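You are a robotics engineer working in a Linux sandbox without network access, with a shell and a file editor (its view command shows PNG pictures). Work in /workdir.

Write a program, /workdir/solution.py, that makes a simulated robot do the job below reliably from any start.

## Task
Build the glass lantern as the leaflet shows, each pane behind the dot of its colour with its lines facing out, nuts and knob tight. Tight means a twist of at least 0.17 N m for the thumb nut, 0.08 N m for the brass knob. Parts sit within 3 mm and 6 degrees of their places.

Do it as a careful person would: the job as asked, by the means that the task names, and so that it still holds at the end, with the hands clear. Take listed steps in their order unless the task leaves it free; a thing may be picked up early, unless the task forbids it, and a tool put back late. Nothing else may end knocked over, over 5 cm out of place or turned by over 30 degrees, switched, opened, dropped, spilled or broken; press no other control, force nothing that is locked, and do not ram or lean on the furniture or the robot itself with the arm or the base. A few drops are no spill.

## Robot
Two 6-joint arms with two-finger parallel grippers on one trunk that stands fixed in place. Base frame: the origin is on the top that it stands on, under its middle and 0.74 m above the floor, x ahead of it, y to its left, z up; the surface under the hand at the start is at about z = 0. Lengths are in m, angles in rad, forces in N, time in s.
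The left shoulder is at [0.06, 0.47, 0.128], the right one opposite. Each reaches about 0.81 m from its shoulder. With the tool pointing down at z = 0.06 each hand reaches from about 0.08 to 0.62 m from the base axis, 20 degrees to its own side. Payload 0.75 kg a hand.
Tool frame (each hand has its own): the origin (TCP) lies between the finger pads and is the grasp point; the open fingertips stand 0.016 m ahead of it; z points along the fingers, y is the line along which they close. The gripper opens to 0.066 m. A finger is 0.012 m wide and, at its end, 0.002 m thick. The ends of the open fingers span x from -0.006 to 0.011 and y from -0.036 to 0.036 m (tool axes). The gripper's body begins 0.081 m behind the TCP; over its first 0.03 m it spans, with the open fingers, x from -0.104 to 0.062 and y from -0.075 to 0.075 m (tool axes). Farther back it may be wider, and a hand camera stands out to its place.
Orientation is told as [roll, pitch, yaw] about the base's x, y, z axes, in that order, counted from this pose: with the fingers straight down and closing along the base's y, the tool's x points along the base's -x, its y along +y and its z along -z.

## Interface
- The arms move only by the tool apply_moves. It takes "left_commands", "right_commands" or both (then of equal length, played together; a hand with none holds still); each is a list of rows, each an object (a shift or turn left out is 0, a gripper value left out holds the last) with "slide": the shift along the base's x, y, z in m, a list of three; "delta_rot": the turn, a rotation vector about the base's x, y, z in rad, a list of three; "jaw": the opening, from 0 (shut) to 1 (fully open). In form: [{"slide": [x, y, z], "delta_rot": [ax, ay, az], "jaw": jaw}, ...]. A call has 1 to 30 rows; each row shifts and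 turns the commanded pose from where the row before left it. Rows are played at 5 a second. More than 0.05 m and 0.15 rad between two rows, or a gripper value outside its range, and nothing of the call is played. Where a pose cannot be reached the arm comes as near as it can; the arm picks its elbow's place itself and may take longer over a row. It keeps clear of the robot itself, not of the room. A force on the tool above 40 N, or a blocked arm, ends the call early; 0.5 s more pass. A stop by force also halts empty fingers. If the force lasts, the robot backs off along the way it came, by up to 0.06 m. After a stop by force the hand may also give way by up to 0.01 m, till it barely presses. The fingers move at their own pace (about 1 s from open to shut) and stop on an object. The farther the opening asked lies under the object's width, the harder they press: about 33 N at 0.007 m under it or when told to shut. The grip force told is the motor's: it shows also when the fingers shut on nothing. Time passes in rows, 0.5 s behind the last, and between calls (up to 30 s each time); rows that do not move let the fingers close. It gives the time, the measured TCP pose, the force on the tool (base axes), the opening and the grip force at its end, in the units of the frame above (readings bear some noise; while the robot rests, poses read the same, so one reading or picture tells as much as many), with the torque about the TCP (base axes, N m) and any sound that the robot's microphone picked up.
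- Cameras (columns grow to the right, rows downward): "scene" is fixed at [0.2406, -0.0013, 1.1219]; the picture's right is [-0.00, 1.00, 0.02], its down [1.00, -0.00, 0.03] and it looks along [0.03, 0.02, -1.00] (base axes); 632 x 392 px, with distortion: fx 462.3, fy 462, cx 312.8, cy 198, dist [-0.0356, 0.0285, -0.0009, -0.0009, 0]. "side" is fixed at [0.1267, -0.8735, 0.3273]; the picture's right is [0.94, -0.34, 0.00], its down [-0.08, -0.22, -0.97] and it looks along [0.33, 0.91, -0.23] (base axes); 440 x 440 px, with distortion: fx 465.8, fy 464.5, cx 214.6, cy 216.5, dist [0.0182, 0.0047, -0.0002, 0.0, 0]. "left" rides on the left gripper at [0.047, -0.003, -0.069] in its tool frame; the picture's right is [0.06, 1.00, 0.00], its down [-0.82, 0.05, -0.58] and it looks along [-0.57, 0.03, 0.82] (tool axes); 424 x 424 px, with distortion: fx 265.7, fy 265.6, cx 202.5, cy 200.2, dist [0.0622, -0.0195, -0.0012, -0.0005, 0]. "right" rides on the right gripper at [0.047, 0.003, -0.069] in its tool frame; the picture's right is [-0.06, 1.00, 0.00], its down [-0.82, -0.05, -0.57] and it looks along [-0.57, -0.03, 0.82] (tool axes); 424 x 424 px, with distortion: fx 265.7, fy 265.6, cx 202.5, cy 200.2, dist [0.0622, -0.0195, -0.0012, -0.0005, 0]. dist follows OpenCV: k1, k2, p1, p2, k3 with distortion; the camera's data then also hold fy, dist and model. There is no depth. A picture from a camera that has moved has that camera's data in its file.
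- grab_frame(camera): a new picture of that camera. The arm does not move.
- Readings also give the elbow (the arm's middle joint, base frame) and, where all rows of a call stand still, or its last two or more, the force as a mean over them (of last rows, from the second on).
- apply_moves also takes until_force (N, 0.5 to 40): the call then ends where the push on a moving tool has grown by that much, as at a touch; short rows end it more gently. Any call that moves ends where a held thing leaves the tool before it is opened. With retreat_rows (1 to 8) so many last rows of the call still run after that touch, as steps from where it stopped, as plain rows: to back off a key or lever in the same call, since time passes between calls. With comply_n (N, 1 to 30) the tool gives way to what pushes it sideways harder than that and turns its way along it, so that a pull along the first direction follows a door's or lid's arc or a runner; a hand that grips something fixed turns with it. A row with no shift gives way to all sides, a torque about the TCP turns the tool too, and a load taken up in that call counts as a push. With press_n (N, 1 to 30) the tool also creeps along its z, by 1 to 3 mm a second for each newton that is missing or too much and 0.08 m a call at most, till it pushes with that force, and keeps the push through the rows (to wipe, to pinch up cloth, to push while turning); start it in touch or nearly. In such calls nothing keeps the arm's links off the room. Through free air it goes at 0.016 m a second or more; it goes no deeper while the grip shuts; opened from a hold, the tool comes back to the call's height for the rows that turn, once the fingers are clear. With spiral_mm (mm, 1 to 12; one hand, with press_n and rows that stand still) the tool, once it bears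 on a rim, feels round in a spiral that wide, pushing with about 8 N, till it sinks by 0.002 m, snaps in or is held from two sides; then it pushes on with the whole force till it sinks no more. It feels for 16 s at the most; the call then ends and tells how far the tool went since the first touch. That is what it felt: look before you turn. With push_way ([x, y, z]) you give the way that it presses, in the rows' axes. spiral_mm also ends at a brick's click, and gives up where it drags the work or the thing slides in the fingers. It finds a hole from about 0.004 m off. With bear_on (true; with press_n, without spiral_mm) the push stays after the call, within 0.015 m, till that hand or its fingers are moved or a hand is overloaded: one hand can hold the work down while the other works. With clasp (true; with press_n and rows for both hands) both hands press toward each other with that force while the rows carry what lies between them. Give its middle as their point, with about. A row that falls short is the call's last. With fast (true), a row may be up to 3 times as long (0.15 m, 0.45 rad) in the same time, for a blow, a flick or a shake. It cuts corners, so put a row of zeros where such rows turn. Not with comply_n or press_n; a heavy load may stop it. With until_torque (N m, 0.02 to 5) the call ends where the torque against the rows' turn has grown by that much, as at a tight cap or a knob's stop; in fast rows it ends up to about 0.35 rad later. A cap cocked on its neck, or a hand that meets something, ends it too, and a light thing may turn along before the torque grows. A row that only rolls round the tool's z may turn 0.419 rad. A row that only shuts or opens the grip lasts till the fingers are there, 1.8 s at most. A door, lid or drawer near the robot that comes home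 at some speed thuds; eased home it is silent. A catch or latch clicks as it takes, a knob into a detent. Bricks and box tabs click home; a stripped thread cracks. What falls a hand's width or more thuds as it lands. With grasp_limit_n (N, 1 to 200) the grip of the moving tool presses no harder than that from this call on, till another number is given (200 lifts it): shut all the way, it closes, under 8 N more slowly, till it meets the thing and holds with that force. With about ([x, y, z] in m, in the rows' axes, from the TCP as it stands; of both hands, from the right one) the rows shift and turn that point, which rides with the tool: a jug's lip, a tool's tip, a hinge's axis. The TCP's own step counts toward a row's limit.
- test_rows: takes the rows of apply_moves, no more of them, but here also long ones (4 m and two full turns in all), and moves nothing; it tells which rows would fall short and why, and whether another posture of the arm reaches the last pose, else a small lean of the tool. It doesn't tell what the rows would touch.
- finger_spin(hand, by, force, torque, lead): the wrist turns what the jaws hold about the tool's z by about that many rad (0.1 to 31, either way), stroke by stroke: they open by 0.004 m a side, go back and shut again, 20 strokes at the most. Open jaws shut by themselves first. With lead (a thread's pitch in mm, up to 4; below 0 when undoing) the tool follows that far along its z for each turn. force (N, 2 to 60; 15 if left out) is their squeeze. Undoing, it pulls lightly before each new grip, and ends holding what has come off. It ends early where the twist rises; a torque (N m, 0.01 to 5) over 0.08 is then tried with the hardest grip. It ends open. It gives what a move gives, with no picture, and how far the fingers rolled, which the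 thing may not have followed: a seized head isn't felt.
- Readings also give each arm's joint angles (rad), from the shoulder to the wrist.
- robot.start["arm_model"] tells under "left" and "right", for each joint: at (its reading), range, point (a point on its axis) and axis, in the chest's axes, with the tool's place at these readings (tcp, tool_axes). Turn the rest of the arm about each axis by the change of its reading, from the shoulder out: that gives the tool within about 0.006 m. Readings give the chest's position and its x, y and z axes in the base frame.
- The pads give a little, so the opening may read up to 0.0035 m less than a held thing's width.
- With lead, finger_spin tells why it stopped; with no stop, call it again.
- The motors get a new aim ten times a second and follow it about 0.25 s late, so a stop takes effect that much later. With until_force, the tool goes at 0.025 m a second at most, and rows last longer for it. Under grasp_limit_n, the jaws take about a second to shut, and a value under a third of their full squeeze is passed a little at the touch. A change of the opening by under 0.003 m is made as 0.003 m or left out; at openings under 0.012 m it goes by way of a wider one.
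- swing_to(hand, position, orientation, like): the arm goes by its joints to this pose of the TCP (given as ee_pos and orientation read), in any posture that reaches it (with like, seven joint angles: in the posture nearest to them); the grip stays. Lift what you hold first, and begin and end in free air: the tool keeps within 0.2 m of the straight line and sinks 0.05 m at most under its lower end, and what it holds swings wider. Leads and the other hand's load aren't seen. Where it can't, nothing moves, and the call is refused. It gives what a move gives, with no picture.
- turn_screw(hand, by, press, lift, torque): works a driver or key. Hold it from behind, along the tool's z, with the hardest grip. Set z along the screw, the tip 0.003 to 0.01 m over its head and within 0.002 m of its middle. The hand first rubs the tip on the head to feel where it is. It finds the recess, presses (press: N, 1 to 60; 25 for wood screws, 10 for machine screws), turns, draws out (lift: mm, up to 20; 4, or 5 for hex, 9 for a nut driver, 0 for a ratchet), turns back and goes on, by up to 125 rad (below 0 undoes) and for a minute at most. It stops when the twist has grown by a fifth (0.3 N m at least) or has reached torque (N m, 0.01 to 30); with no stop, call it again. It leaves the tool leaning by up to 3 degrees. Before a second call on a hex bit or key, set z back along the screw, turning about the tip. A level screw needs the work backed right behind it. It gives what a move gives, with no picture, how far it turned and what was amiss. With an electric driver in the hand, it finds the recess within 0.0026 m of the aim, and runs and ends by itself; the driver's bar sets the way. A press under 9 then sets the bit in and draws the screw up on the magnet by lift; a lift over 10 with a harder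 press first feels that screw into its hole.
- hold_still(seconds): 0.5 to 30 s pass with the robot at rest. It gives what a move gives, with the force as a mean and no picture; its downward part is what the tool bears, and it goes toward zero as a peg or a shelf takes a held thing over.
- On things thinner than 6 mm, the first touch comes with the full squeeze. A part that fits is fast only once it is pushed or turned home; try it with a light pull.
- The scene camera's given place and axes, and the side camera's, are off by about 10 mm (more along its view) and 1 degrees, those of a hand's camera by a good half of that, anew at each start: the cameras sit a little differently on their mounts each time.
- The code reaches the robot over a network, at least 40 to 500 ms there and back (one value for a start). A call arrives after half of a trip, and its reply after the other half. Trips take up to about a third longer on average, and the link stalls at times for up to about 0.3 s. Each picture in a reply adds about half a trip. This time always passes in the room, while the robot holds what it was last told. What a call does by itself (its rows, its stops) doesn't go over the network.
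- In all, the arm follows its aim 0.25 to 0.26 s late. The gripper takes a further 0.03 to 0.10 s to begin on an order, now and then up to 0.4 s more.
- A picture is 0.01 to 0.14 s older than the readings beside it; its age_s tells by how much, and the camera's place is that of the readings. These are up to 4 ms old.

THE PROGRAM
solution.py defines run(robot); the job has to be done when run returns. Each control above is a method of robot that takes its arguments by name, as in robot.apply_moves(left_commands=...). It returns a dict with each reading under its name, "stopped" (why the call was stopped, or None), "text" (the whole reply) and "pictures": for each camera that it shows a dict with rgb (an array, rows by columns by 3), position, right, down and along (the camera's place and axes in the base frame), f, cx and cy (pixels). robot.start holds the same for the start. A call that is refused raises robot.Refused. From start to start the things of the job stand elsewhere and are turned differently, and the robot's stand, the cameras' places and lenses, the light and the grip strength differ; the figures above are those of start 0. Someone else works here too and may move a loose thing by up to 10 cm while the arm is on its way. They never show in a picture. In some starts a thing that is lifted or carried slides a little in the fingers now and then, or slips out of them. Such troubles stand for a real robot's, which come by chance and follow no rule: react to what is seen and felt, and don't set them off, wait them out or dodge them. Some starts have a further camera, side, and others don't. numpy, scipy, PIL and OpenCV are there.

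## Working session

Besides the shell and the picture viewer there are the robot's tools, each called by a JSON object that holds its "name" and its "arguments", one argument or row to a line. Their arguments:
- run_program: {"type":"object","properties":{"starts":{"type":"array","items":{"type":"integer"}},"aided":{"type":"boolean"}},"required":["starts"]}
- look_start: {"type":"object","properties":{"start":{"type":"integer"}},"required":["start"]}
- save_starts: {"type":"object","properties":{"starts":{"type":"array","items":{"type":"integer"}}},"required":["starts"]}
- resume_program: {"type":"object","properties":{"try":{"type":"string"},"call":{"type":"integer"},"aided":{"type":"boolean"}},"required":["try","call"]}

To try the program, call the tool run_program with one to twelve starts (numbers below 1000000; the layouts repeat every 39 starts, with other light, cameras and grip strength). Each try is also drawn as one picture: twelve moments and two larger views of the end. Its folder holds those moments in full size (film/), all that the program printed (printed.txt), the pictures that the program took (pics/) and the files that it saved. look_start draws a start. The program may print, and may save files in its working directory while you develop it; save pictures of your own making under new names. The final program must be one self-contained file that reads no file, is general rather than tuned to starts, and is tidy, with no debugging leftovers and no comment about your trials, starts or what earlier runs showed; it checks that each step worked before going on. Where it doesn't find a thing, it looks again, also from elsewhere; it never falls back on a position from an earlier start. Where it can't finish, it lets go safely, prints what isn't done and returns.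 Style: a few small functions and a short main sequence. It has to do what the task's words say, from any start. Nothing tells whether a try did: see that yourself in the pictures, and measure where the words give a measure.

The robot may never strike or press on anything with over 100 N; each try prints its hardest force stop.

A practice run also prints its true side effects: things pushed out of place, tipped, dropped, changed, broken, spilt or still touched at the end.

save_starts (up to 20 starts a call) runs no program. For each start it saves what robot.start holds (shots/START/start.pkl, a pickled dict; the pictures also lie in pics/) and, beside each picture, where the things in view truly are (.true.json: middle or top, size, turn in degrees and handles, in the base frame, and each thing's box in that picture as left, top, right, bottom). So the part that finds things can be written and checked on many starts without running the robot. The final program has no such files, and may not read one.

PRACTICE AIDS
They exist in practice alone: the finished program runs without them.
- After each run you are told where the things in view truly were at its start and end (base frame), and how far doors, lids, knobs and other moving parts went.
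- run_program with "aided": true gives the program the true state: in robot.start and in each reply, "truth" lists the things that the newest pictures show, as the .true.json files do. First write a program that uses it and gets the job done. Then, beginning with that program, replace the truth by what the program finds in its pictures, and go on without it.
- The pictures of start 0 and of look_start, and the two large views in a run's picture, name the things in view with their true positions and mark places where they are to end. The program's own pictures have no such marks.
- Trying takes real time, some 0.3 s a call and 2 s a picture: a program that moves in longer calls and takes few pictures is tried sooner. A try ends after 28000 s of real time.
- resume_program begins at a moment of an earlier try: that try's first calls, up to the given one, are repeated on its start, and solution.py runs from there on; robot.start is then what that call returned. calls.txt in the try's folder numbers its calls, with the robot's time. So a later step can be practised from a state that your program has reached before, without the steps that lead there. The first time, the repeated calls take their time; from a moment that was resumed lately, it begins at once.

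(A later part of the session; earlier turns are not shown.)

```bash
cd /workdir && cat src/h_handle.py src/i_base.py
```

```text
# ---------------------------------------------------------------- taking and setting down

Handling = collections.namedtuple("Handling", "width spare height depth force turns play")
HANDLING = {
    "cup": Handling(0.05, 0.006, 0.028, 0.013, 20, 0, 0.001),
    "candle": Handling(0.04, 0.012, 0.042, 0.006, 20, 0, 0.001),
    "post": Handling(0.024, 0.014, 0.092, 0, 26, 1, 0.0008),
    "pane": Handling(0.006, 0.012, 0.091, 0, 26, 1, 0.0005),
    "ring": Handling(0.058, 0.008, 0.014, 0, 33, 6, 0.0008),
    "nut": Handling(0.025, 0.014, 0.008, 0.0125, 20, 0, 0.0008),
    "cap": Handling(0.052, 0.014, 0.027, 0.005, 26, 0, 0.0008),
    "knob": Handling(0.025, 0.014, 0.017, 0.007, 20, 0, 0.0008),
}
Plan = collections.namedtuple("Plan", "cost arm part hold seat")


def hold_of(kind, azimuth, lean=0.0):
    """The tool's pose in the frame of a part that it grips across the middle."""
    handling = HANDLING[kind]
    return pose(handling.height * Z, tool_axes(azimuth, tipping(azimuth, lean))) @ pose(-handling.depth * Z)


def holds(kind, straight):
    """The holds by which a part can be taken, each with how awkward it is."""
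    if kind == "ring":
        middle = (RING_RADIUS + RING_BORE) / 2
        return [(0, pose(middle * heading(k * SIXTH)) @ hold_of(kind, k * SIXTH + side * np.pi / 2))
                for k in range(6) for side in (1, -1)]
    azimuths, drops = ((0, np.pi), (0.006, 0, 0.012)) if kind == "pane" else (np.arange(24) * np.pi / 12, (0,))
    leans, dread = (0,) if straight else np.arange(-4, 5) * 0.12, 1 if HANDLING[kind].turns else 2
    return [(dread * abs(lean) + 2 * max(0, lean - 0.24) + 30 * abs(drop - drops[0]), lifted(hold_of(kind, azimuth, lean), -drop))
            for azimuth, lean, drop in itertools.product(azimuths, leans, drops)]


def strain(arm, T, rise, slack=0.02):
    """How hard it is for an arm to bring its tool down to a pose from above, where it may fall short by the slack."""
    top = lifted(T, rise)
    excess = norm(arm.wrist(top)) - WRIST_REACH
    if excess > slack or not arm.reaches(T) or not arm.reaches(arm.within_reach(top)):
        return np.inf
    twist = np.abs(arm.readings_for(T)[[3, 5]])
    return 20 * max(0, excess + 0.012) + 0.02 * twist.sum() + 2 * max(0, twist[1] - 2.6)


def crowding(bench, part, T, opening):
    """How near the hand comes to other things at a pose."""
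    room = gap(hand(T, opening), bench.obstacles(part), 0.015)
    tips = carry(T, np.outer([1, -1], (opening / 2 + 0.003) * Y) + 0.016 * Z)
    on_table = tips[0, 2] < 0.012
    return np.inf if room < 0.001 else 40 * (0.015 - room + on_table * max(0, 0.015 - bench.from_clutter(tips).min()))


def remembered(function):
    """Keeps the results of a function of an arm and a pose."""
    known = {}

    def wrapper(arm, T):
        key = arm, (T.round(4) + 0.0).tobytes()
        return known[key] if key in known else known.setdefault(key, function(arm, T))
    return wrapper


def plan(bench, part, seat, rise, straight=False):
    """The easiest way for one arm to take a part and to set it on a seat, in any of its equal turns."""
    handling, options, best = HANDLING[part.kind], [], Plan(np.inf, *[None] * 4)
    turns = handling.turns or 24
    seats = [seat @ upright(0 * Z, k * 2 * np.pi / turns) for k in range(turns)]
    strain_there = remembered(lambda arm, T: strain(arm, T, rise, 0.002 if straight else 0.03))
    crowding_here = remembered(lambda _, T: crowding(bench, part, T, min(OPEN, handling.width + 0.022)))
    crowding_there = remembered(lambda _, T: crowding(bench, part, T, handling.width + handling.spare))
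    for arm, (awkward, hold) in itertools.product(bench.arms, holds(part.kind, straight)):
        cost = awkward + strain(arm, part.pose @ hold, 0.03)
        if cost < np.inf:
            options += [Plan(cost + strain_there(arm, seat @ hold), arm, part, hold, seat) for seat in seats]
    for way in sorted(options, key=lambda option: option.cost):
        if way.cost >= best.cost:
            break
        cost = way.cost + crowding_here(None, part.pose @ way.hold) + crowding_there(None, way.seat @ way.hold)
        if cost < best.cost:
            best = way._replace(cost=cost)
    return best


def refit(bench, views, part, freedom, frame=None, reach=(0, 0, 0), starts=()):
    """The pose that fits the views best, of those near the part's own and within reach of the starts."""
    others = solids_of(other for other in bench.parts if other is not part)
    best = fit(views, part, part.pose, freedom, frame, (5, 3, 2, 2), others)[:2]
    if best[1] < 0.8:
        for T in [T for start in starts for T in scan(views, part.shape, start, reach, others, 3)]:
            T, share, _ = fit(views, part, T, freedom, frame, (5, 3, 2, 2), others)
            if share > best[1] + 0.12:
                best = T, share - 0.1
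    return best


def see_standing(bench, arm, part, reach=0.004):
    """Corrects the pose of a part that stands upright; gives the share of its outline that was found."""
    freedom = [0.003] * 3 + [FIXED, FIXED, 0.1 if HANDLING[part.kind].turns else FIXED]
    upward = min(reach, 0.006 + np.ptp(LOOKS[part.kind].levels))
    part.pose, share = refit(bench, [snap(arm)], part, freedom, None, [reach, reach, upward], [part.pose])
    return share


def in_fingers(arm):
    """The held part as a body, which most easily swings about the line between the pads."""
    part = arm.held
    frame = pose(arm.tcp[:3, 3], part.pose[:3, :3] @ rot(Z * bearing(arm.grip[1, :3])))
    turn = {"post": 0.04, "ring": 0.04, "pane": 0.005}.get(part.kind, FIXED)
    return Body([part], frame, [0.0007, 0.0015, 0.0015, 0.025, 0.009, turn])


def see_held(bench, arm, views):
    """Corrects the pose of the part in the fingers, where it may have swung or slid down."""
    (part,), frame, freedom = in_fingers(arm)
    swings = [angle * frame[:3, 0] for angle in np.arange(-6, 7) * 0.04]
    swings += [angle * frame[:3, 1] for angle in (-0.05, 0.05) if part.kind == "ring"]
    slide = min(0.014, LOOKS[part.kind].top / 3)
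    starts = [turned_about(lifted(part.pose, 0.006 - slide), frame[:3, 3], swing) for swing in swings]
    part.pose, _ = refit(bench, views, part, freedom, frame, [0, 0, slide + 0.003], starts)
    arm.grip = inv(arm.tcp) @ part.pose


def is_holding(arm, kind):
    return abs(arm.opening - HANDLING[kind].width + 0.0015) < 0.0035


def close_in(bench, arm, part, hold, heights, see, force):
    """Brings the open fingers round a part, seeing it anew at each of the heights, and shuts them."""
    for attempt, height in enumerate(heights + [0] * 7):
        arm.alight(arm.within_reach(lifted(part.pose @ hold, height)))
        if see(bench, arm, part) < 0.7 * LOOKS[part.kind].share:
            raise Trouble("the %s is no longer where it was seen" % part.kind)
        if norm((part.pose @ hold - arm.tcp)[:3, 3]) < 0.0016 + 0.0003 * attempt:
            break
    else:
        raise Trouble("the fingers do not get round the " + part.kind)
    arm.jaws(0, force)
    if not is_holding(arm, part.kind):
        raise Trouble("the fingers missed the " + part.kind)
    arm.held, arm.grip = part, inv(arm.tcp) @ part.pose
    arm.grip[1, 3] = inv(hold)[1, 3]


def rise(arm, height):
    start = arm.tcp
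    arm.go(*[arm.within_reach(lifted(start, share * height)) for share in (0.5, 1)], stride=0.012)


def take(bench, way):
    """Grips a part and lifts it clear."""
    arm, part = way.arm, way.part
    opening = min(OPEN, HANDLING[part.kind].width + 0.022)
    travel(bench, arm, arm.within_reach(lifted(part.pose @ way.hold, 0.05)), opening=opening)
    if see_standing(bench, arm, part, 0.015) < LOOKS[part.kind].share:
        raise Trouble("the %s is no longer where it was seen" % part.kind)
    close_in(bench, arm, part, way.hold, [0.022], see_standing, HANDLING[part.kind].force)
    part.home = part.pose
    rise(arm, 0.06)


def carrying(arm, seat, height, entry):
    """The tool pose that has the held part over its seat, tipped about the mouth of its guide if out of reach."""
    return arm.within_reach(lifted(seat, height) @ inv(arm.grip), carry(seat, entry * Z))


def offset_of(part, seat):
    """Where a part's origin is in the frame of its seat, and how far it is turned."""
    local = inv(seat) @ part.pose
    turns = HANDLING[part.kind].turns
    return local[:3, 3], wrap(bearing(local[:3, 0]), 2 * np.pi / turns) if turns else 0.0


def sink(arm, depth, stride=0.002):
    """Lowers the tool from where it is, with no sideways correction."""
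    start = arm.tcp
    steps = np.linspace(0, depth, 2 + int(abs(depth) / stride))[1:]
    arm.follow([lifted(start, -step) for step in steps], learn=0)


def let_go(arm):
    handling = HANDLING[arm.held.kind]
    arm.held = None
    arm.jaws(handling.width + handling.spare)


def set_down(bench, arm, seat):
    """Stands the held part on the table."""
    part = arm.held
    travel(bench, arm, carrying(arm, seat, 0.05, 0))
    see_held(bench, arm, [snap(arm)])
    arm.go(carrying(arm, seat, 0.008, 0), stride=0.01)
    sink(arm, offset_of(part, seat)[0][2] + 0.006)
    let_go(arm)
    rise(arm, 0.045)
    part.pose = upright(part.pose[:3, 3], bearing(part.pose[:3, 0]))
    if see_standing(bench, arm, part) < LOOKS[part.kind].share:
        raise Trouble("the %s did not stay where it was set down" % part.kind)


def free_spots(bench, part, cost_of):
    """Places on the table with room for a part, the best first."""
    spots = CELLS[70:320:8, 90:-90:8].reshape(-1, 3)
    room = bench.room(spots, part) - part.radius
    headroom = np.min([solid.distance(spots + 0.11 * Z) for solid in bench.obstacles(part)], axis=0)
    cost = cost_of(spots) + 10 * (0.05 - room).clip(0) + 3 * (0.12 - headroom).clip(0) + 0.3 * norm(spots - part.pose[:3, 3], axis=1)
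    return [pose(spots[index]) for index in np.argsort(cost) if room[index] > 0.015]


def put_away(bench, arm):
    """Stands the held part on the nearest free place; a pane goes back into its rack."""
    part = arm.held
    yaw = upright(0 * Z, bearing(part.pose[:3, 0]))
    for spot in [part.home] if part.kind == "pane" else [spot @ yaw for spot in free_spots(bench, part, lambda spots: 0)]:
        if strain(arm, spot @ inv(arm.grip), 0.05) < np.inf:
            return set_down(bench, arm, spot)
    raise Trouble("there is no place to put the %s down" % part.kind)


def shift_part(bench, part, cost_of, suits=lambda spot: True):
    """Moves a part to a free place on the table."""
    for spot in free_spots(bench, part, cost_of)[:40:2]:
        way = plan(bench, part, spot, 0.03)
        if way.arm and suits(spot):
            take(bench, way)
            return set_down(bench, way.arm, way.seat)
    raise Trouble("there is no place to move the %s to" % part.kind)


# ---------------------------------------------------------------- the base: finding it, and bringing it within reach

STUDIES = [(0, 0, 0.3, 0.3), (0, 0, 0.6, 0.36), (1.4, 0, 0.3, 0.28), (-1.4, 0, 0.3, 0.28), (0, 0, 0, 0.25),
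           (2.6, 0, 0.6, 0.28), (0.7, 1.2, 0.45, 0.27), (-0.7, -1.2, 0.45, 0.27)]
BASE_REACH = {"left": 0.535, "right": 0.465}
PULL_HEIGHT = 0.068
LANTERN_FREEDOM = [0.002, 0.002, 0.002, FIXED, FIXED, 0.01]


def spot_base(view, guess):
    """The base's pose as one view tells it, the share of its outline that was found and the information matrix."""
    base, freedom = Part("base", guess), [0.02] * 3 + [0.1] * 3
    best = fit([view], base, guess, freedom)
    if best[1] < 0.85:
        for (_, T), turn in itertools.product(proposals(Survey([view]), "base", 3), np.arange(-3, 3) * SIXTH / 6):
            start = upright(T[:3, 3], bearing(guess[:3, 0]) + turn)
            best = max(best, fit([view], base, start, freedom, spans=(14, 8, 5, 3, 2, 2)), key=lambda x: x[1])
    T, share, information = best
    return T, share * (len(outline_in(view, base.shape, T)[0]) > 110), information


def study_pose(arm, base, azimuth, towards, lean, distance):
    target = carry(base.pose, BASE_TOP * Z)
    radial = arm.radial(target)
    T = viewpoint(arm, target, radial + azimuth, tipping(radial + towards, lean), distance)
    return arm.within_reach(lifted(T, max(0, 0.175 - T[2, 3])))


def find_base(bench):
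    """Looks for the base from one place after another."""
    for arm in bench.arms:
        stations = [study_pose(arm, bench.base, *STUDIES[0])] * (bench.base in bench.parts)
        for T in stations + [survey_poses(arm, bench.surveys)[index] for index in (0, 7, 1, 8, 9, 6, 2)]:
            travel(bench, arm, T, opening=OPEN)
            T, share, _ = spot_base(snap(arm), bench.base.pose)
            if share > LOOKS["base"].share:
                bench.parts += [bench.base] * (bench.base not in bench.parts)
                return bench.shift_lantern(upright(T[:3, 3] * [1, 1, 0], bearing(T[:3, 0])) @ inv(bench.base.pose))
    raise Trouble("the base is nowhere to be seen")


def study_base(bench):
    """Calibrates both arms on the base, and reads which rods are long and which dot is where."""
    base, views = bench.base, []
    bench.places.append(base.pose)
    for arm, study in itertools.product(bench.arms, STUDIES):
        T = study_pose(arm, base, *study)
        if arm.reaches(T) and gap(hand(T, OPEN), bench.fixtures) > 0.015:
            travel(bench, arm, T, opening=OPEN)
            view = snap(arm)
            T, share, information = spot_base(view, base.pose)
            if share > LOOKS["base"].share:
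                if apart(T, base.pose) > (0.025 if len(arm.sightings) > 2 else 0.07):
                    raise Trouble("the base has moved")
                record_sighting(arm, view, T, information, len(bench.places) - 1)
                calibrate(bench.arms, bench.places)
                base.pose = bench.places[-1]
                views.append((arm, view))
    if min(sum(owner is arm for owner, _ in views) for arm in bench.arms) < 4:
        raise Trouble("the base was not seen well enough")
    for arm, view in views:
        view.pose = arm.forward(arm.joints(view.told @ inv(arm.bracket)) + arm.offsets) @ arm.mount
        view.blinds = fingers(inv(arm.mount), OPEN)
    survey = Survey([view for _, view in views])
    if rod_lengths(survey, base) @ np.sign(np.array(ROD_TOPS) - np.mean(ROD_TOPS)) < 0:
        base.pose = base.pose @ upright(0 * Z, SIXTH)
    bench.dots = read_dots(survey, base)


def overreach(bench, spots):
    """How much too far from the shoulders, or too near the camera's pole, the base would stand at these spots."""
    return sum((arm.span(spots) - BASE_REACH[arm.side]).clip(0) for arm in bench.arms) + (0.195 - norm(spots, axis=-1)).clip(0)


def lane_for(bench):
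    """Points along the best way for the base, to a place where both arms reach all over it."""
    start = bench.base.pose[:3, 3] * [1, 1, 0]
    movable = [part for part in bench.parts if part.pose[2, 3] < 0.006]
    ends = CELLS[95:155:2, 285:335].reshape(-1, 1, 1, 3)
    share = np.linspace(0, 1, 21)[:, None]
    bends = np.linspace(-0.04, 0.04, 5)[:, None, None] * Y * np.minimum(1, norm(ends - start, axis=-1, keepdims=True) / 0.15)
    lanes = start + share * (ends - start) + bends * np.sin(np.pi * share)
    room = bench.room(lanes, *movable) - BASE_RADIUS
    squeeze = 0.3 * (0.015 - room).clip(0) + 3 * (0.004 - room).clip(0)
    length = norm(np.diff(lanes, axis=2), axis=-1).sum(-1)
    cost = overreach(bench, ends[:, 0]) + (squeeze - squeeze[..., :1]).max(-1) + 0.05 * length
    return lanes[np.unravel_index(np.argmin(cost), cost.shape)]


def clear_lane(bench, lane):
    """Moves the loose parts that stand in the base's way aside."""
    def from_lane(spots):
        return norm(spots[..., None, :2] - lane[:, :2], axis=-1).min(-1) - BASE_RADIUS

    for part in bench.parts:
        near = from_lane(part.pose[:3, 3])
        behind = near > apart(part.pose, bench.base.pose) - BASE_RADIUS - 0.002
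        if not part.seated and part.pose[2, 3] < 0.006 and near < part.radius + 0.02 and not behind:
            owner = bench.nearer_arm(part.pose)
            shift_part(bench, part, lambda spots: 20 * (part.radius + 0.06 - from_lane(spots)).clip(0)
                       + 5 * (owner.span(spots) - 0.53).clip(0))


def pull_base(bench, shift):
    """Slides the base over the table by the rod that leads the way, gripped low so that nothing tips."""
    base, options = bench.base, []
    for arm, rod, side, skew in itertools.product(bench.arms, RODS, (1, -1), (0, -0.25, 0.25)):
        astray = abs(wrap(bearing(base.pose[:3, :3] @ rod) - bearing(shift)))
        T = pose(carry(base.pose, rod + PULL_HEIGHT * Z), tool_axes(bearing(shift) + side * np.pi / 2 + skew))
        if astray < SIXTH:
            cost = sum(strain(arm, G, 0.1) for G in (T, pose(shift) @ T)) + crowding(bench, base, pose(shift) @ T, 0.026)
            options.append((cost + 2 * astray + abs(skew) + crowding(bench, None, T, 0.026), arm, inv(base.pose) @ T))
    cost, arm, hold = min(options, key=lambda option: option[0])
    if cost == np.inf:
        raise Trouble("no hand can get at the base's rods")
    travel(bench, arm, arm.within_reach(lifted(base.pose @ hold, 0.11), carry(base.pose @ hold, 0.075 * -Z)), opening=0.026)
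    for height in (0.075, 0.035, 0):
        base.pose, share = refit(bench, [snap(arm)], base, LANTERN_FREEDOM, None, [0.008] * 3, [base.pose])
        if share < 0.5:
            raise Trouble("the base is no longer where it was seen")
        arm.go(arm.within_reach(lifted(base.pose @ hold, height)), stride=0.012)
    arm.jaws(0, 33)
    start, lag = arm.tcp, np.zeros(3)
    for share in (0.4, 1):
        arm.go(pose(share * shift + lag) @ start, stride=0.008, learn=0)
        lag = 0.8 * (share * shift + (start - arm.tcp)[:3, 3]) * [1, 1, 0]
    arm.relax()
    bench.shift_lantern(pose((arm.tcp - start)[:3, 3] * [1, 1, 0]))
    arm.jaws(0.03)
    rise(arm, 0.11)


def place_base(bench):
    """Step one: the base stands where both arms reach it, and both are calibrated on it there."""
    find_base(bench)
    study_base(bench)
    take_stock(bench)
    for pulls in range(7):
        lane = lane_for(bench)
        if norm(lane[-1] - lane[0]) < 0.012 or overreach(bench, lane[0]) < overreach(bench, lane[-1]) + 0.005:
            break
        clear_lane(bench, lane)
        ahead = lane[norm(lane - lane[0], axis=1) < 0.08][-1]
        pull_base(bench, ahead - lane[0])
        find_base(bench)
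    if pulls:
        study_base(bench)
        take_stock(bench)
    bench.base.shape = Shape(rods_outline, *SHAPES["base"].solids)
```

```bash
cd /workdir && cat src/j_build.py; cat tmp/p.sh
```

```text
# ---------------------------------------------------------------- building

Seat = collections.namedtuple("Seat", "name kind anchor local entry colour", defaults=[None])
LEVER = {"pane": 0.029, "ring": ROD_CIRCLE, "post": 0.015}
PROBES = [np.zeros(3)] * 2 + [r * heading(a * np.pi / 2) for r in (1, 2) for a in (1, 3, 0, 2, 0.5, 2.5, 1.5, 3.5)]


def seats_of(dots):
    """The leaflet's steps after the first: which part goes where, and how far above its seat its guide begins."""
    eaves = BASE_TOP + POST_HEIGHT
    roof = eaves + RING_HEIGHT
    return ([Seat("cup", "cup", "base", pose(BASE_TOP * Z), 0.005), Seat("candle", "candle", "base", pose(0.0255 * Z), 0.0265)]
            + [Seat("post %d" % (k + 1), "post", "base", upright(RODS[k] + BASE_TOP * Z, (k + 3.5) * SIXTH), ROD_TOPS[k] - BASE_TOP)
               for k in range(6)]
            + [Seat(colour + " pane", "pane", "base", upright(PANE_CIRCLE * heading(k * SIXTH) + RAIL_TOP * Z, (k - 1.5) * SIXTH),
                    eaves - RAIL_TOP, colour) for k, colour in enumerate(dots)]
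            + [Seat("top ring", "ring", "base", pose(eaves * Z), max(ROD_TOPS) - eaves)]
            + [Seat("thumb nut %d" % (k // 2 + 1), "nut", "base", pose(RODS[k] + roof * Z), ROD_TOPS[k] - roof) for k in (1, 3, 5)]
            + [Seat("cap", "cap", "ring", pose(0.0032 * Z), 0.0048), Seat("knob", "knob", "cap", pose(0.0366 * Z), 0.008)])


def locate(bench, seat):
    return bench.seated(seat.anchor)[0].pose @ seat.local


def read_lines(bench, pane):
    """Looks at both faces of a pane, and turns its pose so that its y axis leaves the lined one."""
    arm, marks = bench.nearer_arm(pane.pose), []
    for _ in range(2):
        pane.pose = pane.pose @ upright(0 * Z, np.pi)
        facing, target = bearing(-pane.pose[:3, 1]), carry(pane.pose, 0.085 * Z)
        poses = (viewpoint(arm, target, facing + skew, tipping(facing + skew, lean), distance)
                 for distance, lean, skew in itertools.product((0.2, 0.25), (0.4, 0.2), (0, 0.35, -0.35)))
        travel(bench, arm, first_free(bench, arm, poses), opening=OPEN)
        view = snap(arm)
        T, _ = refit(bench, [view], pane, [0.003] * 3 + [FIXED] * 3)
        marks.append(lines_on(view, T))
    if marks[0] > marks[1]:
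        pane.pose = pane.pose @ upright(0 * Z, np.pi)


def fetch(bench, seat):
    """Takes the part for a seat, by way of a place on the table if no one arm can do it. Gives the part."""
    def best_way(parts):
        ways = [plan(bench, part, locate(bench, seat), seat.entry + 0.012, seat.kind in THREADS) for part in parts]
        return min(ways, key=lambda way: way.cost)

    parts = [part for part in bench.loose(seat.kind) if part.colour == seat.colour]
    if not parts:
        raise Trouble("no %s was found" % seat.kind)
    if seat.kind == "pane":
        read_lines(bench, parts[0])
    way = best_way(parts)
    if not way.arm and not HANDLING[seat.kind].turns:
        owner = bench.nearer_arm(locate(bench, seat))
        part = min(parts, key=lambda part: owner.span(part.pose[:3, 3]))
        mover = bench.nearer_arm(part.pose)
        shift_part(bench, part, lambda spots: 30 * (owner.span(spots) - 0.555).clip(0) + 5 * (mover.span(spots) - 0.555).clip(0),
                   lambda spot: best_way([Part(part.kind, spot)]).arm)
        way = best_way([part])
    if not way.arm:
        raise Trouble("no arm can bring the %s to its place" % seat.kind)
    way.part.seat = seat._replace(local=seat.local @ inv(locate(bench, seat)) @ way.seat)
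    bench.builder = way.arm
    take(bench, way)
    return way.part


def post_watcher(bench, arm, part):
    """Brings the other hand's camera to where it sees the mouth of a part's guide from the side."""
    watcher, seat, hold = bench.other(arm), locate(bench, part.seat), inv(part.pose) @ arm.tcp
    mouth = carry(seat, part.seat.entry * Z)
    heights = np.linspace(-0.02, max(0.05, offset_of(part, seat)[0][2] + 0.01), 5)
    sweep = [solid for height, turn in itertools.product(heights, np.arange(10 if part.kind in THREADS else 1) * np.pi / 5)
             for solid in hand(arm.within_reach(seat @ upright(height * Z, turn) @ hold, mouth), 0.045)]
    across = arm.tcp[:3, 0 if part.kind in ("post", "pane", "ring") else 1]
    options = sorted(itertools.product(watcher.radial(mouth) + np.arange(-4, 5) * 0.25, (0.3, 0.45, 0.6),
                                       (0.2, 0.225, 0.25, 0.28), (0.35, 0.5, 0.65)),
                     key=lambda o: 0.7 * abs(heading(o[0]) @ across) + 0.1 * abs(o[0] - watcher.radial(mouth))
                     + 1.5 * o[1] + 8 * o[2] + abs(o[3] - 0.5))
    poses = (viewpoint(watcher, mouth, azimuth, tipping(azimuth, np.pi / 2 - dip - ahead), distance, ahead)
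             for azimuth, dip, distance, ahead in options)
    watcher.go(*route(bench, watcher, first_free(bench, watcher, poses, sweep)), opening=OPEN)
    bench.watcher, bench.mismatch = watcher, pose()


def both_views(bench, arm, part):
    """Pictures by the hand that works on a part and by the one that watches it."""
    if not bench.watcher:
        post_watcher(bench, arm, part)
    own, side = snap(arm), snap(bench.watcher)
    side.pose = bench.mismatch @ side.pose
    side.blinds += fingers(inv(side.pose) @ arm.tcp, arm.opening)
    return [own, side]


def match(bench, views, body):
    """Fits the lantern, the watcher's camera and one part to both views at once.

    Gives the share of the part's outline that was found, or 1 where too little of it can show to doubt it."""
    (part,), before = body.things, views[1].pose
    marks, others = landmarks(bench, part)
    frame = upright(carry(locate(bench, part.seat), part.seat.entry * Z))
    bodies = [Body(bench.built, frame, LANTERN_FREEDOM), Body(views[1:], frame, [0.003] * 3 + [0.005] * 3), body]
    bodies += [Body([cap], cap.pose, [0.002] * 2 + [FIXED] * 4) for cap in marks if cap.kind == "cap"]
    hits, _ = adjust(views, [part] + marks, bodies, others=others)
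    bench.mismatch = views[1].pose @ inv(before) @ bench.mismatch
    if share_of(np.concatenate(hits[1:])) < 0.35:
        raise Trouble("the lantern is no longer where it was seen")
    return share_of(hits[0]) if len(hits[0]) > 35 else 1.0


def in_seat(part):
    """A part in its guide as a body."""
    play = 0.002 if part.kind in ("cup", "candle", "cap") else 0.0007
    return Body([part], part.pose, [play, play, 0.003, FIXED, FIXED, 0.05 if HANDLING[part.kind].turns else FIXED])


def see_offset(bench, arm, doubt=0.72):
    """Looks with both hands, and gives the held part's shift and turn from its seat."""
    part = arm.held
    views = both_views(bench, arm, part)
    if match(bench, views, in_fingers(arm)) < doubt:
        see_held(bench, arm, views)
        if match(bench, views, in_fingers(arm)) < 0.6 * LOOKS[part.kind].share:
            raise Trouble("the %s is not seen in the fingers" % part.seat.name)
    arm.grip = inv(arm.tcp) @ part.pose
    return offset_of(part, locate(bench, part.seat))


def over_seat(bench, arm, height, aside=np.zeros(3)):
    """The tool pose that has the held part at a height over its seat."""
    seat = arm.held.seat
    return carrying(arm, locate(bench, seat) @ pose(aside), height, seat.entry)


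def hover(bench, arm):
    seat = arm.held.seat
    travel(bench, arm, over_seat(bench, arm, max(seat.entry + 0.03, max(ROD_TOPS) + 0.015 - locate(bench, seat)[2, 3])))
    see_offset(bench, arm)


def line_up(bench, arm, probe):
    """Brings the held part just over the mouth of its guide, till the picture shows it there. Gives the gap."""
    seat, play = arm.held.seat, HANDLING[arm.held.kind].play
    aside = 1.4 * play * probe
    for attempt in range(12):
        arm.go(*[over_seat(bench, arm, seat.entry + height, aside) for height in (0.012, 0.004)], stride=0.004)
        shift, turn = see_offset(bench, arm)
        miss = norm((shift - aside)[:2] * ([0.6, 1] if seat.kind == "pane" else 1)) + 0.5 * abs(turn) * LEVER.get(seat.kind, 0)
        if miss < play * (1 + attempt / 8):
            break
    return shift[2] - seat.entry


def lower(bench, arm):
    """Lowers the held part for as long as it follows; tells whether it went into its guide at all."""
    seat, stalls = arm.held.seat, 0
    last = seat.entry
    while stalls < 3:
        shift, _ = see_offset(bench, arm, 0.4)
        height, shallow = shift[2], seat.entry - shift[2] < min(0.015, max(0.005, seat.entry / 3))
        if norm(shift[:2]) > 0.0045:
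            rise(arm, seat.entry + 0.004 - height)
            return False
        if height < min(0.003, seat.entry / 2):
            return True
        if height > last - 0.002:
            if shallow:
                return False
            stalls += 1
        goal = max(height - (0.02 if shallow or stalls else 1), -0.004 * (1 + stalls))
        heights, last = np.linspace(height - 0.003, goal, 4 + int((height - goal) / 0.005)), height
        arm.follow([over_seat(bench, arm, level) for level in heights], learn=0)
    if last > 0.011:
        raise Trouble("the %s sticks" % seat.name)
    return True


def insert(bench, arm):
    """Finds the mouth of the guide with the held part, and lowers the part to its seat."""
    hover(bench, arm)
    for probe in PROBES:
        sink(arm, line_up(bench, arm, probe) + 0.009)
        if lower(bench, arm):
            return
    raise Trouble("the %s does not go in" % arm.held.seat.name)


def see_seated(bench, arm, part):
    """Measures a part in its guide with both hands; gives the share of its outline that was found."""
    seat = locate(bench, part.seat)
    part.pose = lifted(seat, np.clip(offset_of(part, seat)[0][2], 0, 0.007 if part.kind in THREADS else 0))
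    return match(bench, both_views(bench, arm, part), in_seat(part))


def is_seated(bench, arm, part):
    """Whether a part is seen in its guide."""
    return see_seated(bench, arm, part) > 0.9 * LOOKS[part.kind].share


def leave(bench, arm, part):
    """Draws the open hand off a part, and checks that the part sits on its seat."""
    rise(arm, 0.045)
    part.seated = is_seated(bench, arm, part)
    shift, turn = offset_of(part, locate(bench, part.seat))
    if not part.seated or norm(shift) > 0.003 or abs(turn) > 0.1:
        raise Trouble("the %s is not in its place" % part.seat.name)
    part.pose = locate(bench, part.seat) @ pose(shift * [1, 1, 0] * (part.kind == "cap"))


# ---------------------------------------------------------------- screwing

# The twists are the wrist's readings, so they allow for its friction; the push keeps the cap from turning with the knob.
Thread = collections.namedtuple("Thread", "enough plenty push")
THREADS = {"nut": Thread(0.3, 0.36, 0), "knob": Thread(0.19, 0.23, 11)}
PITCH, FLAT, ACROSS_FLATS = 0.001, np.pi / 4, 0.0233


def stroke_for(bench, arm, T):
    """The turn about the upright, by whole flats of a nut, that winds the wrist back from a pose, and the stroke from there."""
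    angles = np.linspace(-2.78, 2.78, 38) - arm.readings_for(T)[5]
    free = [gap(hand(T @ upright(0 * Z, angle), 0.04), bench.fixtures) > 0.012 for angle in angles]
    runs = [[angle for angle, _ in run] for clear, run in itertools.groupby(zip(angles, free), lambda x: x[1]) if clear]
    longest = max(runs, key=len, default=[0])
    back = FLAT * np.floor(-longest[0] / FLAT)
    if longest[-1] + back < 0.3:
        raise Trouble("the hand has no room to turn")
    return back, longest[-1] + back


def turn_wrist(arm, aim, angle, **options):
    """Turns the wrist alone, clockwise, on from the joints' commands in aim."""
    aims = np.tile(aim, (2 + int(abs(angle) / 0.14), 1))
    aims[:, 5] += np.linspace(0, angle, len(aims))
    arm.play(aims, **options)
    if not is_holding(arm, arm.held.kind):
        raise Trouble("the %s has slipped from the fingers" % arm.held.kind)


def roll(arm, angle, push, **options):
    """Turns the wrist while the arm pushes down so many newtons."""
    turn_wrist(arm, arm.q + friction(arm.q)[0] + push * give(arm.q), angle, **options)


def tighten(arm, stroke, thread):
    """Turns the held part on in short steps, till the twist is there or the fingers slip; tells whether it is tight."""
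    roll(arm, 0, thread.push)
    start, end, twist, peak = arm.tcp, arm.q[5] + stroke, 0, 0
    while arm.q[5] < end - 0.15 and norm((arm.tcp - start)[:3, 3]) < 0.0055:
        turn_wrist(arm, arm.aim, 0.1 if twist > 0.12 else 0.2, pause=2)
        twist = arm.reply[arm.side + "_wrist_torque"][2]
        peak = max(peak, twist)
        if peak > thread.plenty or peak > max(thread.enough, twist + 0.05):
            break
    return peak > thread.enough


def start_thread(bench, arm):
    """Sets the held part on its thread and gives it a first turn."""
    part = arm.held
    back, stroke = stroke_for(bench, arm, over_seat(bench, arm, 0))
    part.seat = part.seat._replace(local=part.seat.local @ upright(0 * Z, back))
    hover(bench, arm)
    for probe in PROBES[:10]:
        sink(arm, line_up(bench, arm, probe) + 0.008)
        wound = arm.q[5]
        roll(arm, stroke, 6, until_torque=0.15)
        shift, _ = see_offset(bench, arm, 0.5)
        if shift[2] < part.seat.entry - 0.0014 and norm(shift[:2]) < 0.003:
            return arm.relax()
        roll(arm, wound - arm.q[5], 0)
    raise Trouble("the %s does not take its thread" % part.seat.name)


def height_of(bench, part):
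    return offset_of(part, locate(bench, part.seat))[0][2]


def regrip(bench, arm, part, height, on_corners):
    """Winds the open hand back and grips a part on its thread; gives the stroke that the wrist has from there."""
    seat = locate(bench, part.seat)
    azimuth = bearing(-(inv(seat) @ arm.tcp)[:3, 0]) + on_corners * FLAT / 2
    back, stroke = stroke_for(bench, arm, seat @ hold_of(part.kind, azimuth))
    part.pose, hold = lifted(seat, max(0, height)), hold_of(part.kind, azimuth + back)
    if norm((part.pose @ hold - arm.tcp)[:3, 3]) > 0.02:
        travel(bench, arm, lifted(part.pose @ hold, 0.03), opening=0.045)
        see_seated(bench, arm, part)
    close_in(bench, arm, part, hold, [], see_seated, 33)
    return stroke


def fasten(bench, arm, part):
    """Turns a part down its thread, stroke by stroke, till it is tight."""
    thread, height, on_corners, tight = THREADS[part.kind], height_of(bench, part), False, False
    total = idle = 0
    while not tight:
        if total > 90 or idle > 25:
            raise Trouble("the %s does not get tight" % part.seat.name)
        stroke = regrip(bench, arm, part, height, on_corners)
        height, wound = (height + 2 * height_of(bench, part)) / 3, arm.q[5]
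        if height < 0.0021:
            tight = tighten(arm, stroke, thread._replace(push=thread.push * (1 + idle / 20)))
        else:
            roll(arm, stroke, 4, until_torque=0.15)
        turned, on_corners = arm.q[5] - wound, arm.opening > ACROSS_FLATS
        arm.relax()
        let_go(arm)
        total, idle = total + max(1, turned), idle + max(1, turned) * (height < 0.0006)
        height -= PITCH * turned / (2 * np.pi)


# ---------------------------------------------------------------- the job

def install(bench, seat):
    """Brings a part to its seat and checks it there; takes up the work where an earlier attempt left it."""
    part = next((part for part in bench.seated(seat.kind) if part.seat.name == seat.name), None)
    bench.workpiece = part = part or bench.builder.held or fetch(bench, seat)
    if not part.seated:
        (start_thread if seat.kind in THREADS else insert)(bench, bench.builder)
        let_go(bench.builder)
        part.seated = True
    if seat.kind in THREADS:
        fasten(bench, bench.builder, part)
    leave(bench, bench.builder, part)
    bench.workpiece = None


def free_hands(bench):
    """Opens each hand, unless it carries a part, and raises it."""
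    for arm in bench.arms:
        arm.relax()
        if arm.held and (arm.held.seated or not is_holding(arm, arm.held.kind)):
            let_go(arm)
        elif not arm.held:
            arm.jaws(min(OPEN, arm.opening + 0.012))
    for arm in bench.arms:
        if arm.tcp[2, 3] < 0.22 and arm is not bench.watcher:
            rise(arm, 0.23 - arm.tcp[2, 3])


def stayed(bench, arm, part):
    """Whether a part that has left the fingers at its guide is seen in it, on a second look."""
    if apart(part.pose, locate(bench, part.seat)) > 0.01:
        return False
    travel(bench, arm, arm.within_reach(lifted(locate(bench, part.seat), 0.045) @ inv(arm.grip)), opening=0.045)
    part.seated = is_seated(bench, arm, part)
    return part.seated


def recover(bench, attempt):
    """Sorts things out after a mishap; unless the part is still in hand or in its guide, looks over the table anew."""
    part, bench.workpiece = bench.workpiece, None
    free_hands(bench)
    if part and attempt % 2 and (bench.builder.held or stayed(bench, bench.builder, part)):
        return
    for arm in bench.arms:
        if arm.held:
            put_away(bench, arm)
    if bench.dots:
        take_stock(bench)


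def persist(bench, step, *arguments):
    """Tries a step, and tries again after a mishap."""
    for attempt in range(6):
        try:
            if attempt:
                recover(bench, attempt)
            return step(bench, *arguments)
        except Trouble as trouble:
            print("Trouble:", trouble)
    raise Trouble("too many mishaps")


def withdraw(bench):
    """Stands whatever is still in hand on the table, and parks both arms."""
    free_hands(bench)
    for arm in bench.arms:
        if arm.held:
            put_away(bench, arm)
        park(bench, arm)


def run(robot):
    bench, undone = Bench(robot), ["everything"]
    try:
        persist(bench, place_base)
        undone = [seat.name for seat in seats_of(bench.dots)]
        for seat in seats_of(bench.dots):
            persist(bench, install, seat)
            undone.remove(seat.name)
    except Trouble:
        print("Not done:", ", ".join(undone))
    try:
        persist(bench, withdraw)
    except Trouble:
        print("Not done: the hands are not parked")
p () { awk -v a=$2 -v b=$3 '{n=$1; gsub(/[\[\]]/,"",n); if (n+0>=a && n+0<=b || $1=="Trouble:" && last>=a && last<=b) print; if (n+0>0) last=n+0}' runs/${R:-027}_start$1/printed.txt | sed 's/(the readings.*//; s/; the commanded.*//; s/ \+/ /g; s/ -0\.0\b/ 0/g; s/ 0\.0\b/ 0/g; s/ fit / /; s/ | base.*//' | cut -c1-${W:-130}; }
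o () { grep -E "^[0-9]+ (RESULT|RECOVER|END)|Trouble|STOP|LEAVE|Not done" runs/${R:-027}_start$1/printed.txt | sed 's/; the commanded.*//; s/ \+/ /g; s/ deg, share//; s/RESULT //' | cut -c1-110 | tr '\n' ';'; echo; }
```

```bash
cd /workdir && cat dev/hooks.py dev/dev.py dev/lab.py; ls runs/030_start107 | head; ls runs/030_start107/film
```

```text
# ================================================================ DEV
import pickle, base64, traceback, time, copy, zlib
np.set_printoptions(precision=4, suppress=True, linewidth=170)
LOG = []; REPLIES = []; CALLS = [0]
MM = np.array([1e3, 1e3, 1e3, 57.3, 57.3, 57.3])


class Proxy:
    def __init__(s, robot):
        s._r = robot; s.start = robot.start; s.Refused = robot.Refused

    def __getattr__(s, name):
        if name.startswith('__'): raise AttributeError(name)
        f = getattr(s._r, name)

        def call(**kw):
            r = f(**kw); CALLS[0] += 1
            q = dict(r); q['pictures'] = {k: dict(p, rgb=cv2.imencode('.png', p['rgb'])[1]) for k, p in (r.get('pictures') or {}).items()}
            REPLIES.append((CALLS[0], name, kw, q))
            if r.get('stopped'): print('  [%d] STOP' % CALLS[0], name, r['stopped'])
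            return r
        return call


def note(kind, **kw):
    LOG.append(dict(kind=kind, call=CALLS[0], **kw))


def dump(robot):
    pickle.dump(dict(log=LOG, replies=REPLIES, start=dict(robot.start)), open('log.pkl', 'wb'))


def truth(robot, word):
    return [(np.array(t['centre']), np.radians(t['yaw']), t['name']) for t in robot.start['truth'] if word in t['name']]


class _P(pickle.Pickler):
    def persistent_id(s, o):
        if isinstance(o, Proxy): return 'robot'
        if isinstance(o, type) and o.__name__ in ('Arm', 'Part', 'View', 'Bench', 'Solid', 'Shape') and globals().get(o.__name__) is o: return 'class ' + o.__name__
        if isinstance(o, np.ndarray) and o.size > 20000: return 'none'
        return None


def checkpoint(name, state):
    import io
    f = io.BytesIO(); _P(f).dump(state); note('checkpoint', name=name, blob=zlib.compress(f.getvalue()))
    print('== checkpoint', name, 'call', CALLS[0])


def restore(robot, blob):
    import io
    u = pickle.Unpickler(io.BytesIO(zlib.decompress(blob)))
    u.persistent_load = lambda k: robot if k == 'robot' else None if k == 'none' else globals()[k[6:]]
    return u.load()


import sys as _sys
SKIP = globals().get('SKIP', ())
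_O = {k: globals()[k] for k in 'run snap refit line_up plan spot_base read_table roll tighten find_lantern lane_for install shift_part study_base see_seated leave recover close_in adjust post_watcher lines_on match'.split()}


def err(G, T):
    return (np.r_[T[:3, 3] - G[:3, 3], six_of(T @ inv(G))[3:]] * MM).round(1)


def force(a):
    return np.round(a.reply[a.side + '_ft_force'], 1)


def snap(arm):
    v = _O['snap'](arm); note('view', tag=_sys._getframe(1).f_code.co_name, side=arm.side, q=arm.q, pose=v.pose, tcp=arm.tcp, opening=arm.opening); v.entry = LOG[-1]
    return v


def caller(n=2):
    f = _sys._getframe(n)
    while f.f_code.co_name in ('see_seated', 'is_seated', 'see_offset', '<lambda>', 'match'): f = f.f_back
    return f.f_code.co_name


def refit(bench, views, part, *a, **k):
    T, share = _O['refit'](bench, views, part, *a, **k); tag = _sys._getframe(1).f_code.co_name[4:] + '/' + caller(3)
    n = [len(outline_in(view, part.shape, T, solids_of(p for p in bench.parts if p is not part))[0]) for view in views]
    note('fit', tag=tag, what=part.kind, T0=part.pose, T=T, share=share, n=n, view=views[0].entry, args=a, parts=[(p.kind, p.pose) for p in bench.parts if p is not part])
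    print('  %d fit %s %s %.2f n%s' % (CALLS[0], tag, part.kind, share, n), *err(part.pose, T))
    return T, share


def adjust(views, parts, *a, **k):
    hits, H = _O['adjust'](views, parts, *a, **k); LAST[:] = hits
    return hits, H
LAST = []


def match(bench, views, body):
    part = body.things[0]; T0, B0, W0 = part.pose, bench.base.pose, views[1].pose; before = [(p.kind, p.pose, p.seated) for p in bench.parts]
    try: return _O['match'](bench, views, body)
    finally:
        S = locate(bench, part.seat); s, t = offset_of(part, S); hits = np.concatenate(LAST[1:]); M = upright(carry(S, part.seat.entry * Z))
        note('match', tag=caller(), what=part.kind, name=part.seat.name, index=bench.parts.index(part), before=before, after=[(p.kind, p.pose, p.seated) for p in bench.parts], W0=W0, body=body[1:], seat=S, entry=part.seat.entry,
             views=[v.entry for v in views], poses=[v.pose for v in views], blinds=[[b.planes for b in v.blinds] for v in views], share=share_of(LAST[0]), lshare=share_of(hits))
        print('  %d M %s %.2f/%d L %.2f/%d' % (CALLS[0], caller(), share_of(LAST[0]), len(LAST[0]), share_of(hits), len(hits)), 'off', *(s * 1e3).round(1), '%.1f' % np.degrees(t), 'tilt', *err(S, part.pose)[3:5],
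              '| part', *err(T0, part.pose)[:3], '| base', *err(B0, bench.base.pose)[[0, 1, 2, 5]], '| cam', *err(M, views[1].pose @ inv(W0) @ M)[:3])


def post_watcher(bench, arm, part):
    t = time.time(); _O['post_watcher'](bench, arm, part); w = bench.watcher; d = carry(locate(bench, part.seat), part.seat.entry * Z) - (w.tcp @ w.mount)[:3, 3]
    print('  %d WATCH %s d %.3f dip %.2f skew %.2f along %.2f lean %.2f' % (CALLS[0], w.side, norm(d), -np.arcsin(d[2] / norm(d)), wrap(bearing(d) - w.radial(part.pose[:3, 3])), heading(bearing(d)) @ arm.tcp[:3, 0], norm(lean_of(w.tcp))), '(%.1fs)' % (time.time() - t))


def lines_on(view, T):
    m = _O['lines_on'](view, T); print('  %d LINES %.3f facing %.0f' % (CALLS[0], m, np.degrees(bearing(T[:3, 1])))); note('lines', view=view.entry, T=T, mark=m)
    return m


def spot_base(view, guess):
    T, share, H = _O['spot_base'](view, guess); print('  %d spot %.2f' % (CALLS[0], share), *err(guess, T), 'at', T[:2, 3].round(3))
    note('fit', tag='spot', what='base', T0=guess, T=T, share=share, n=0, view=view.entry, parts=[])
    return T, share, H


def study_base(bench):
    _O['study_base'](bench); print('%d STUDIED' % CALLS[0], bench.base.pose[:2, 3], '%.0f' % np.degrees(bearing(bench.base.pose[:3, 0])), bench.dots)
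    note('cal', cal=[(a.offsets, a.mount, a.bracket) for a in bench.arms], base=bench.base.pose)


def read_table(bench, survey):
    t = time.time()
    note('survey', views=[v.entry for v in survey.views], seated=[(p.kind, p.pose, p.colour) for p in bench.parts if p.seated]); e = LOG[-1]
    _O['read_table'](bench, survey)
    e['found'] = [(p.kind, p.pose, p.colour) for p in bench.parts if not p.seated]
    print('%d STOCK' % CALLS[0], {k: len(bench.loose(k)) + len(bench.seated(k)) - l.count for k, l in LOOKS.items() if len(bench.loose(k)) + len(bench.seated(k)) != l.count} or 'complete', '%.0fs' % (time.time() - t),
          *['%s(%d,%d,%d)' % (p.kind, *p.pose[:3, 3] * 1e3) for p in bench.parts if not p.seated and p.kind not in ('post', 'pane')])


def line_up(bench, arm, probe):
    h = _O['line_up'](bench, arm, probe); seat = arm.held.seat; S = locate(bench, seat); s, t = offset_of(arm.held, S)
    print('  %d LINED probe' % CALLS[0], probe[:2].round(1), 'off', ((s - Z * seat.entry) * 1e3).round(2), 'turn %.1f' % np.degrees(t), 'tilt', err(S, arm.held.pose)[3:5], force(arm))
    return h


def plan(bench, part, *a):
    t = time.time(); w = _O['plan'](bench, part, *a)
    if w.arm: print('  %d plan %s %s %s cost %.2f lean %.2f q5 %.2f -> %.2f  (%.1fs)' % (CALLS[0], part.kind, part.colour or '', w.arm.side, w.cost, w.hold[2, 0], w.arm.joints(part.pose @ w.hold)[5], w.arm.joints(w.seat @ w.hold)[5], time.time() - t))
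    else: print('  %d plan none' % CALLS[0], part.kind)
    return w


def roll(arm, angle, push, **k):
    q, T = arm.q, arm.tcp; ok = _O['roll'](arm, angle, push, **k)
    if angle: print('  %d roll %.2f did %.2f' % (CALLS[0], angle, arm.q[5] - q[5]), 'moved', ((arm.tcp - T)[:3, 3] * 1e3).round(1), 'torque %.2f' % arm.reply[arm.side + '_wrist_torque'][2], force(arm), arm.opening)
    return ok


def tighten(arm, stroke, thread):
    c, T, q0, ok = CALLS[0], arm.tcp, arm.q[5], None
    try: ok = _O['tighten'](arm, stroke, thread); return ok
    finally: print('  %d TIGHT' % CALLS[0], ok, 'push %.0f did %.2f/%.2f' % (thread.push, arm.q[5] - q0, stroke), 'moved', *((arm.tcp - T)[:3, 3] * 1e3).round(1), 'w %.1f' % (arm.opening * 1e3), 'M', *['%.0f' % (100 * q[arm.side + '_wrist_torque'][2]) for n, _, _, q in REPLIES[c + 1:]])


def find_lantern(bench, survey):
    T = bench.base.pose; t = time.time(); _O['find_lantern'](bench, survey); print('  %d LANTERN' % CALLS[0], *err(T, bench.base.pose), '%.0fs' % (time.time() - t))


def close_in(bench, arm, part, hold, *a):
    try: _O['close_in'](bench, arm, part, hold, *a)
    finally: print('  %d grip %s opening %.4f' % (CALLS[0], part.kind, arm.opening), 'off', *err(np.eye(4), inv(part.pose @ hold) @ arm.tcp)[:3], 'h %.1f' % (offset_of(part, locate(bench, part.seat))[0][2] * 1e3) if part.seated else '')


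def see_seated(bench, arm, part):
    share = _O['see_seated'](bench, arm, part)
    if _sys._getframe(2).f_code.co_name == 'leave':
        s, t = offset_of(part, locate(bench, part.seat)); print('%d RESULT' % CALLS[0], part.seat.name, (s * 1e3).round(1), '%.1f deg, share %.2f' % (np.degrees(t), share))
    return share


def lane_for(bench):
    l = _O['lane_for'](bench); print('%d LANE' % CALLS[0], l[0, :2].round(3), l[10, :2].round(3), l[-1, :2].round(3), 'over %.3f -> %.3f' % (overreach(bench, l[0]), overreach(bench, l[-1])), 'room %.3f' % (bench.room(l, *[p for p in bench.parts if p.pose[2, 3] < .006]).min() - BASE_RADIUS))
    return l


def shift_part(bench, part, *a):
    p = part.pose[:2, 3].copy(); _O['shift_part'](bench, part, *a); print('%d SHIFTED' % CALLS[0], part.kind, p.round(3), part.pose[:2, 3].round(3))


def install(bench, seat):
    if seat.kind in SKIP: return
    print('%d ----' % CALLS[0], seat.name); _O['install'](bench, seat)


def recover(bench, *a):
    print('%d RECOVER' % CALLS[0]); _O['recover'](bench, *a)


def run(robot):
    robot = Proxy(robot)
    try: _O['run'](robot)
    except Exception: traceback.print_exc(file=_sys.stdout, limit=-4)
    dump(robot)
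    print('%d END' % CALLS[0], ' ' * 1500)
import pickle, glob, numpy as np, cv2, sys
import solution as s
from solution import *
from tools import *
np.set_printoptions(precision=4, suppress=True, linewidth=170)
MM = np.array([1e3, 1e3, 1e3, 57.3, 57.3, 57.3])
class Run:
    def __init__(r, d):
        G = pickle.load(open(glob.glob(f'runs/{d}*/log.pkl')[0] if not d.endswith('.pkl') else d, 'rb')) if 'start' not in d else pickle.load(open(f'runs/{d}/log.pkl','rb'))
        r.log = G['log']; r.start = G['start']; r.replies = {n: (name, kw, q) for n, name, kw, q in G['replies']}
    def picture(r, call):
        p = dict(list(r.replies[call][2]['pictures'].values())[0]); p['rgb'] = cv2.imdecode(p['rgb'], 1); return p
    def notes(r, kind, **kw): return [e for e in r.log if e['kind'] == kind and all(e.get(k) == v for k, v in kw.items())]
def canvas(v, sc=2, gamma=.7):
    return cv2.resize((255 * (v.image[..., ::-1].clip(0,255) / 255.) ** gamma).astype(np.uint8), None, fx=sc, fy=sc, interpolation=cv2.INTER_CUBIC)
def dots(im, uv, sc=2, col=(0, 255, 0), r=.9):
    for p in uv:
        if np.all(np.abs(p) < 2000): cv2.circle(im, tuple(int(x) for x in ((p + .5) * sc - .5) * 16), int(16*r), col, -1, cv2.LINE_AA, 4)
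    return im
def overlay(v, shape, T, sc=2, im=None, col=(0,255,0)):
    return dots(canvas(v, sc) if im is None else im, outline_in(v, shape, T)[1], sc, col)
def zoom(v, centre, half, size=400, gamma=.7, marks=()):
    c = v.project(np.array(centre)); k = size / (2 * half)
    A = np.array([[k, 0, size / 2 - k * c[0]], [0, k, size / 2 - k * c[1]]])
    im = cv2.warpAffine((255 * (v.image[..., ::-1].clip(0,255) / 255.) ** gamma).astype(np.uint8), A, (size, size), flags=cv2.INTER_CUBIC)
    for uv, col in zip(marks, [(0,255,0),(255,0,255),(255,255,0)]):
        for p in uv @ A[:, :2].T + A[:, 2]:
            if np.all(np.abs(p) < 2000): cv2.circle(im, tuple(int(x) for x in p * 16), 18, col, -1, cv2.LINE_AA, 4)
    return im
def Vw(r,e):
    v=View(r.picture(e['call']));v.pose=e['pose'];v.blinds=fingers(inv(e['pose'])@e['tcp'],e['opening']);return v
def showfits(r,F,size=300,cols=5,out='tmp/m1.png',half=None):
    ims=[];labs=[]
    for f in F:
        v=Vw(r,f['view']);p=Part(f['what'],f['T']);o=solids_of([Part(*x) for x in f['parts']]);uv=outline_in(v,p.shape,p.pose,o)[1]
        al=outline_in(v,p.shape,p.pose)[1] if len(uv)<3 else uv
        lo,hi=(al.min(0),al.max(0)) if len(al) else (np.zeros(2),np.ones(2)*424);c=(lo+hi)/2;P=v.pose[:3,3]+v.rays(c[None])[0]*.1
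        ims.append(zoom(v,P,half or max((hi-lo).max()*.62,25),size,marks=[uv]));labs.append('%d %s %s'%(f['call'],f['tag'],f['what']))
    montage(ims,out,cols,labels=labs)
def survey_views(r):
    cal=r.notes('cal')[0]
    class R: start=r.start
    b=Bench(R)
    for a,(o,m,br) in zip(b.arms,cal['cal']): a.offsets,a.mount,a.bracket=o,m,br
    b.base=Part('base',cal['base']); b.parts.append(b.base)
    V={}
    for e in r.notes('view'):
        v=View(r.picture(e['call'])); a=b.arms[e['side']=='right']; v.told=v.pose; v.arm=a; v.raw=e['pose']
        tcp=a.forward(a.joints(v.told@inv(a.bracket))+a.offsets); v.pose=tcp@a.mount; v.blinds=fingers(tcp,e['opening']); v.call=e['call']
        V.setdefault(e['tag'],[]).append(v)
    return b,V
def pair(r,m):
    V=[]
    for e,P,B in zip(m['views'],m['poses'],m['blinds']):
        v=View(r.picture(e['call'])); v.pose=P; v.blinds=[]
        for pl in B: b=copy.copy(FINGER); b.planes=pl; v.blinds.append(b)
        V.append(v)
    return V
def partsof(m,key='after'):
    P=[]
    for k,T,st in m[key]:
        p=Part(k,T); p.seated=st
        if k=='base': p.shape=Shape(rods_outline,*SHAPES['base'].solids)
        P.append(p)
    return P
def showmatch(r,M,size=450,cols=4,half=(.07,.09),which=(0,1),marks=True,out='tmp/m1.png',dz=0):
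    ims=[];labs=[]
    for m in M:
        P=partsof(m); part=P[m['index']]; c=carry(m['seat'],(m['entry']+dz)*Z)
        for i,v in enumerate(pair(r,m)):
            if i not in which: continue
            U=[outline_in(v,p.shape,p.pose,solids_of(q for q in P if q is not p))[1] for p in [part]+[p for p in P if p.seated and p is not part and p.kind in('base','post','ring','cap')]]
            ims.append(zoom(v,c,min(212,half[i]*265/norm(v.pose[:3,3]-c)),size,marks=[U[0],np.vstack(U[1:])] if marks else [])); labs.append('%d %s %s'%(m['call'],m['tag'],m['name']))
    montage(ims,out,cols,labels=labs)
calls.txt
film
film.png
log.pkl
pics
printed.txt
solution.py
00_0s.png
01_50s.png
02_103s.png
03_173s.png
04_306s.png
05_487s.png
06_808s.png
07_993s.png
08_1230s.png
09_1518s.png
10_1873s.png
11_2236s.png
```

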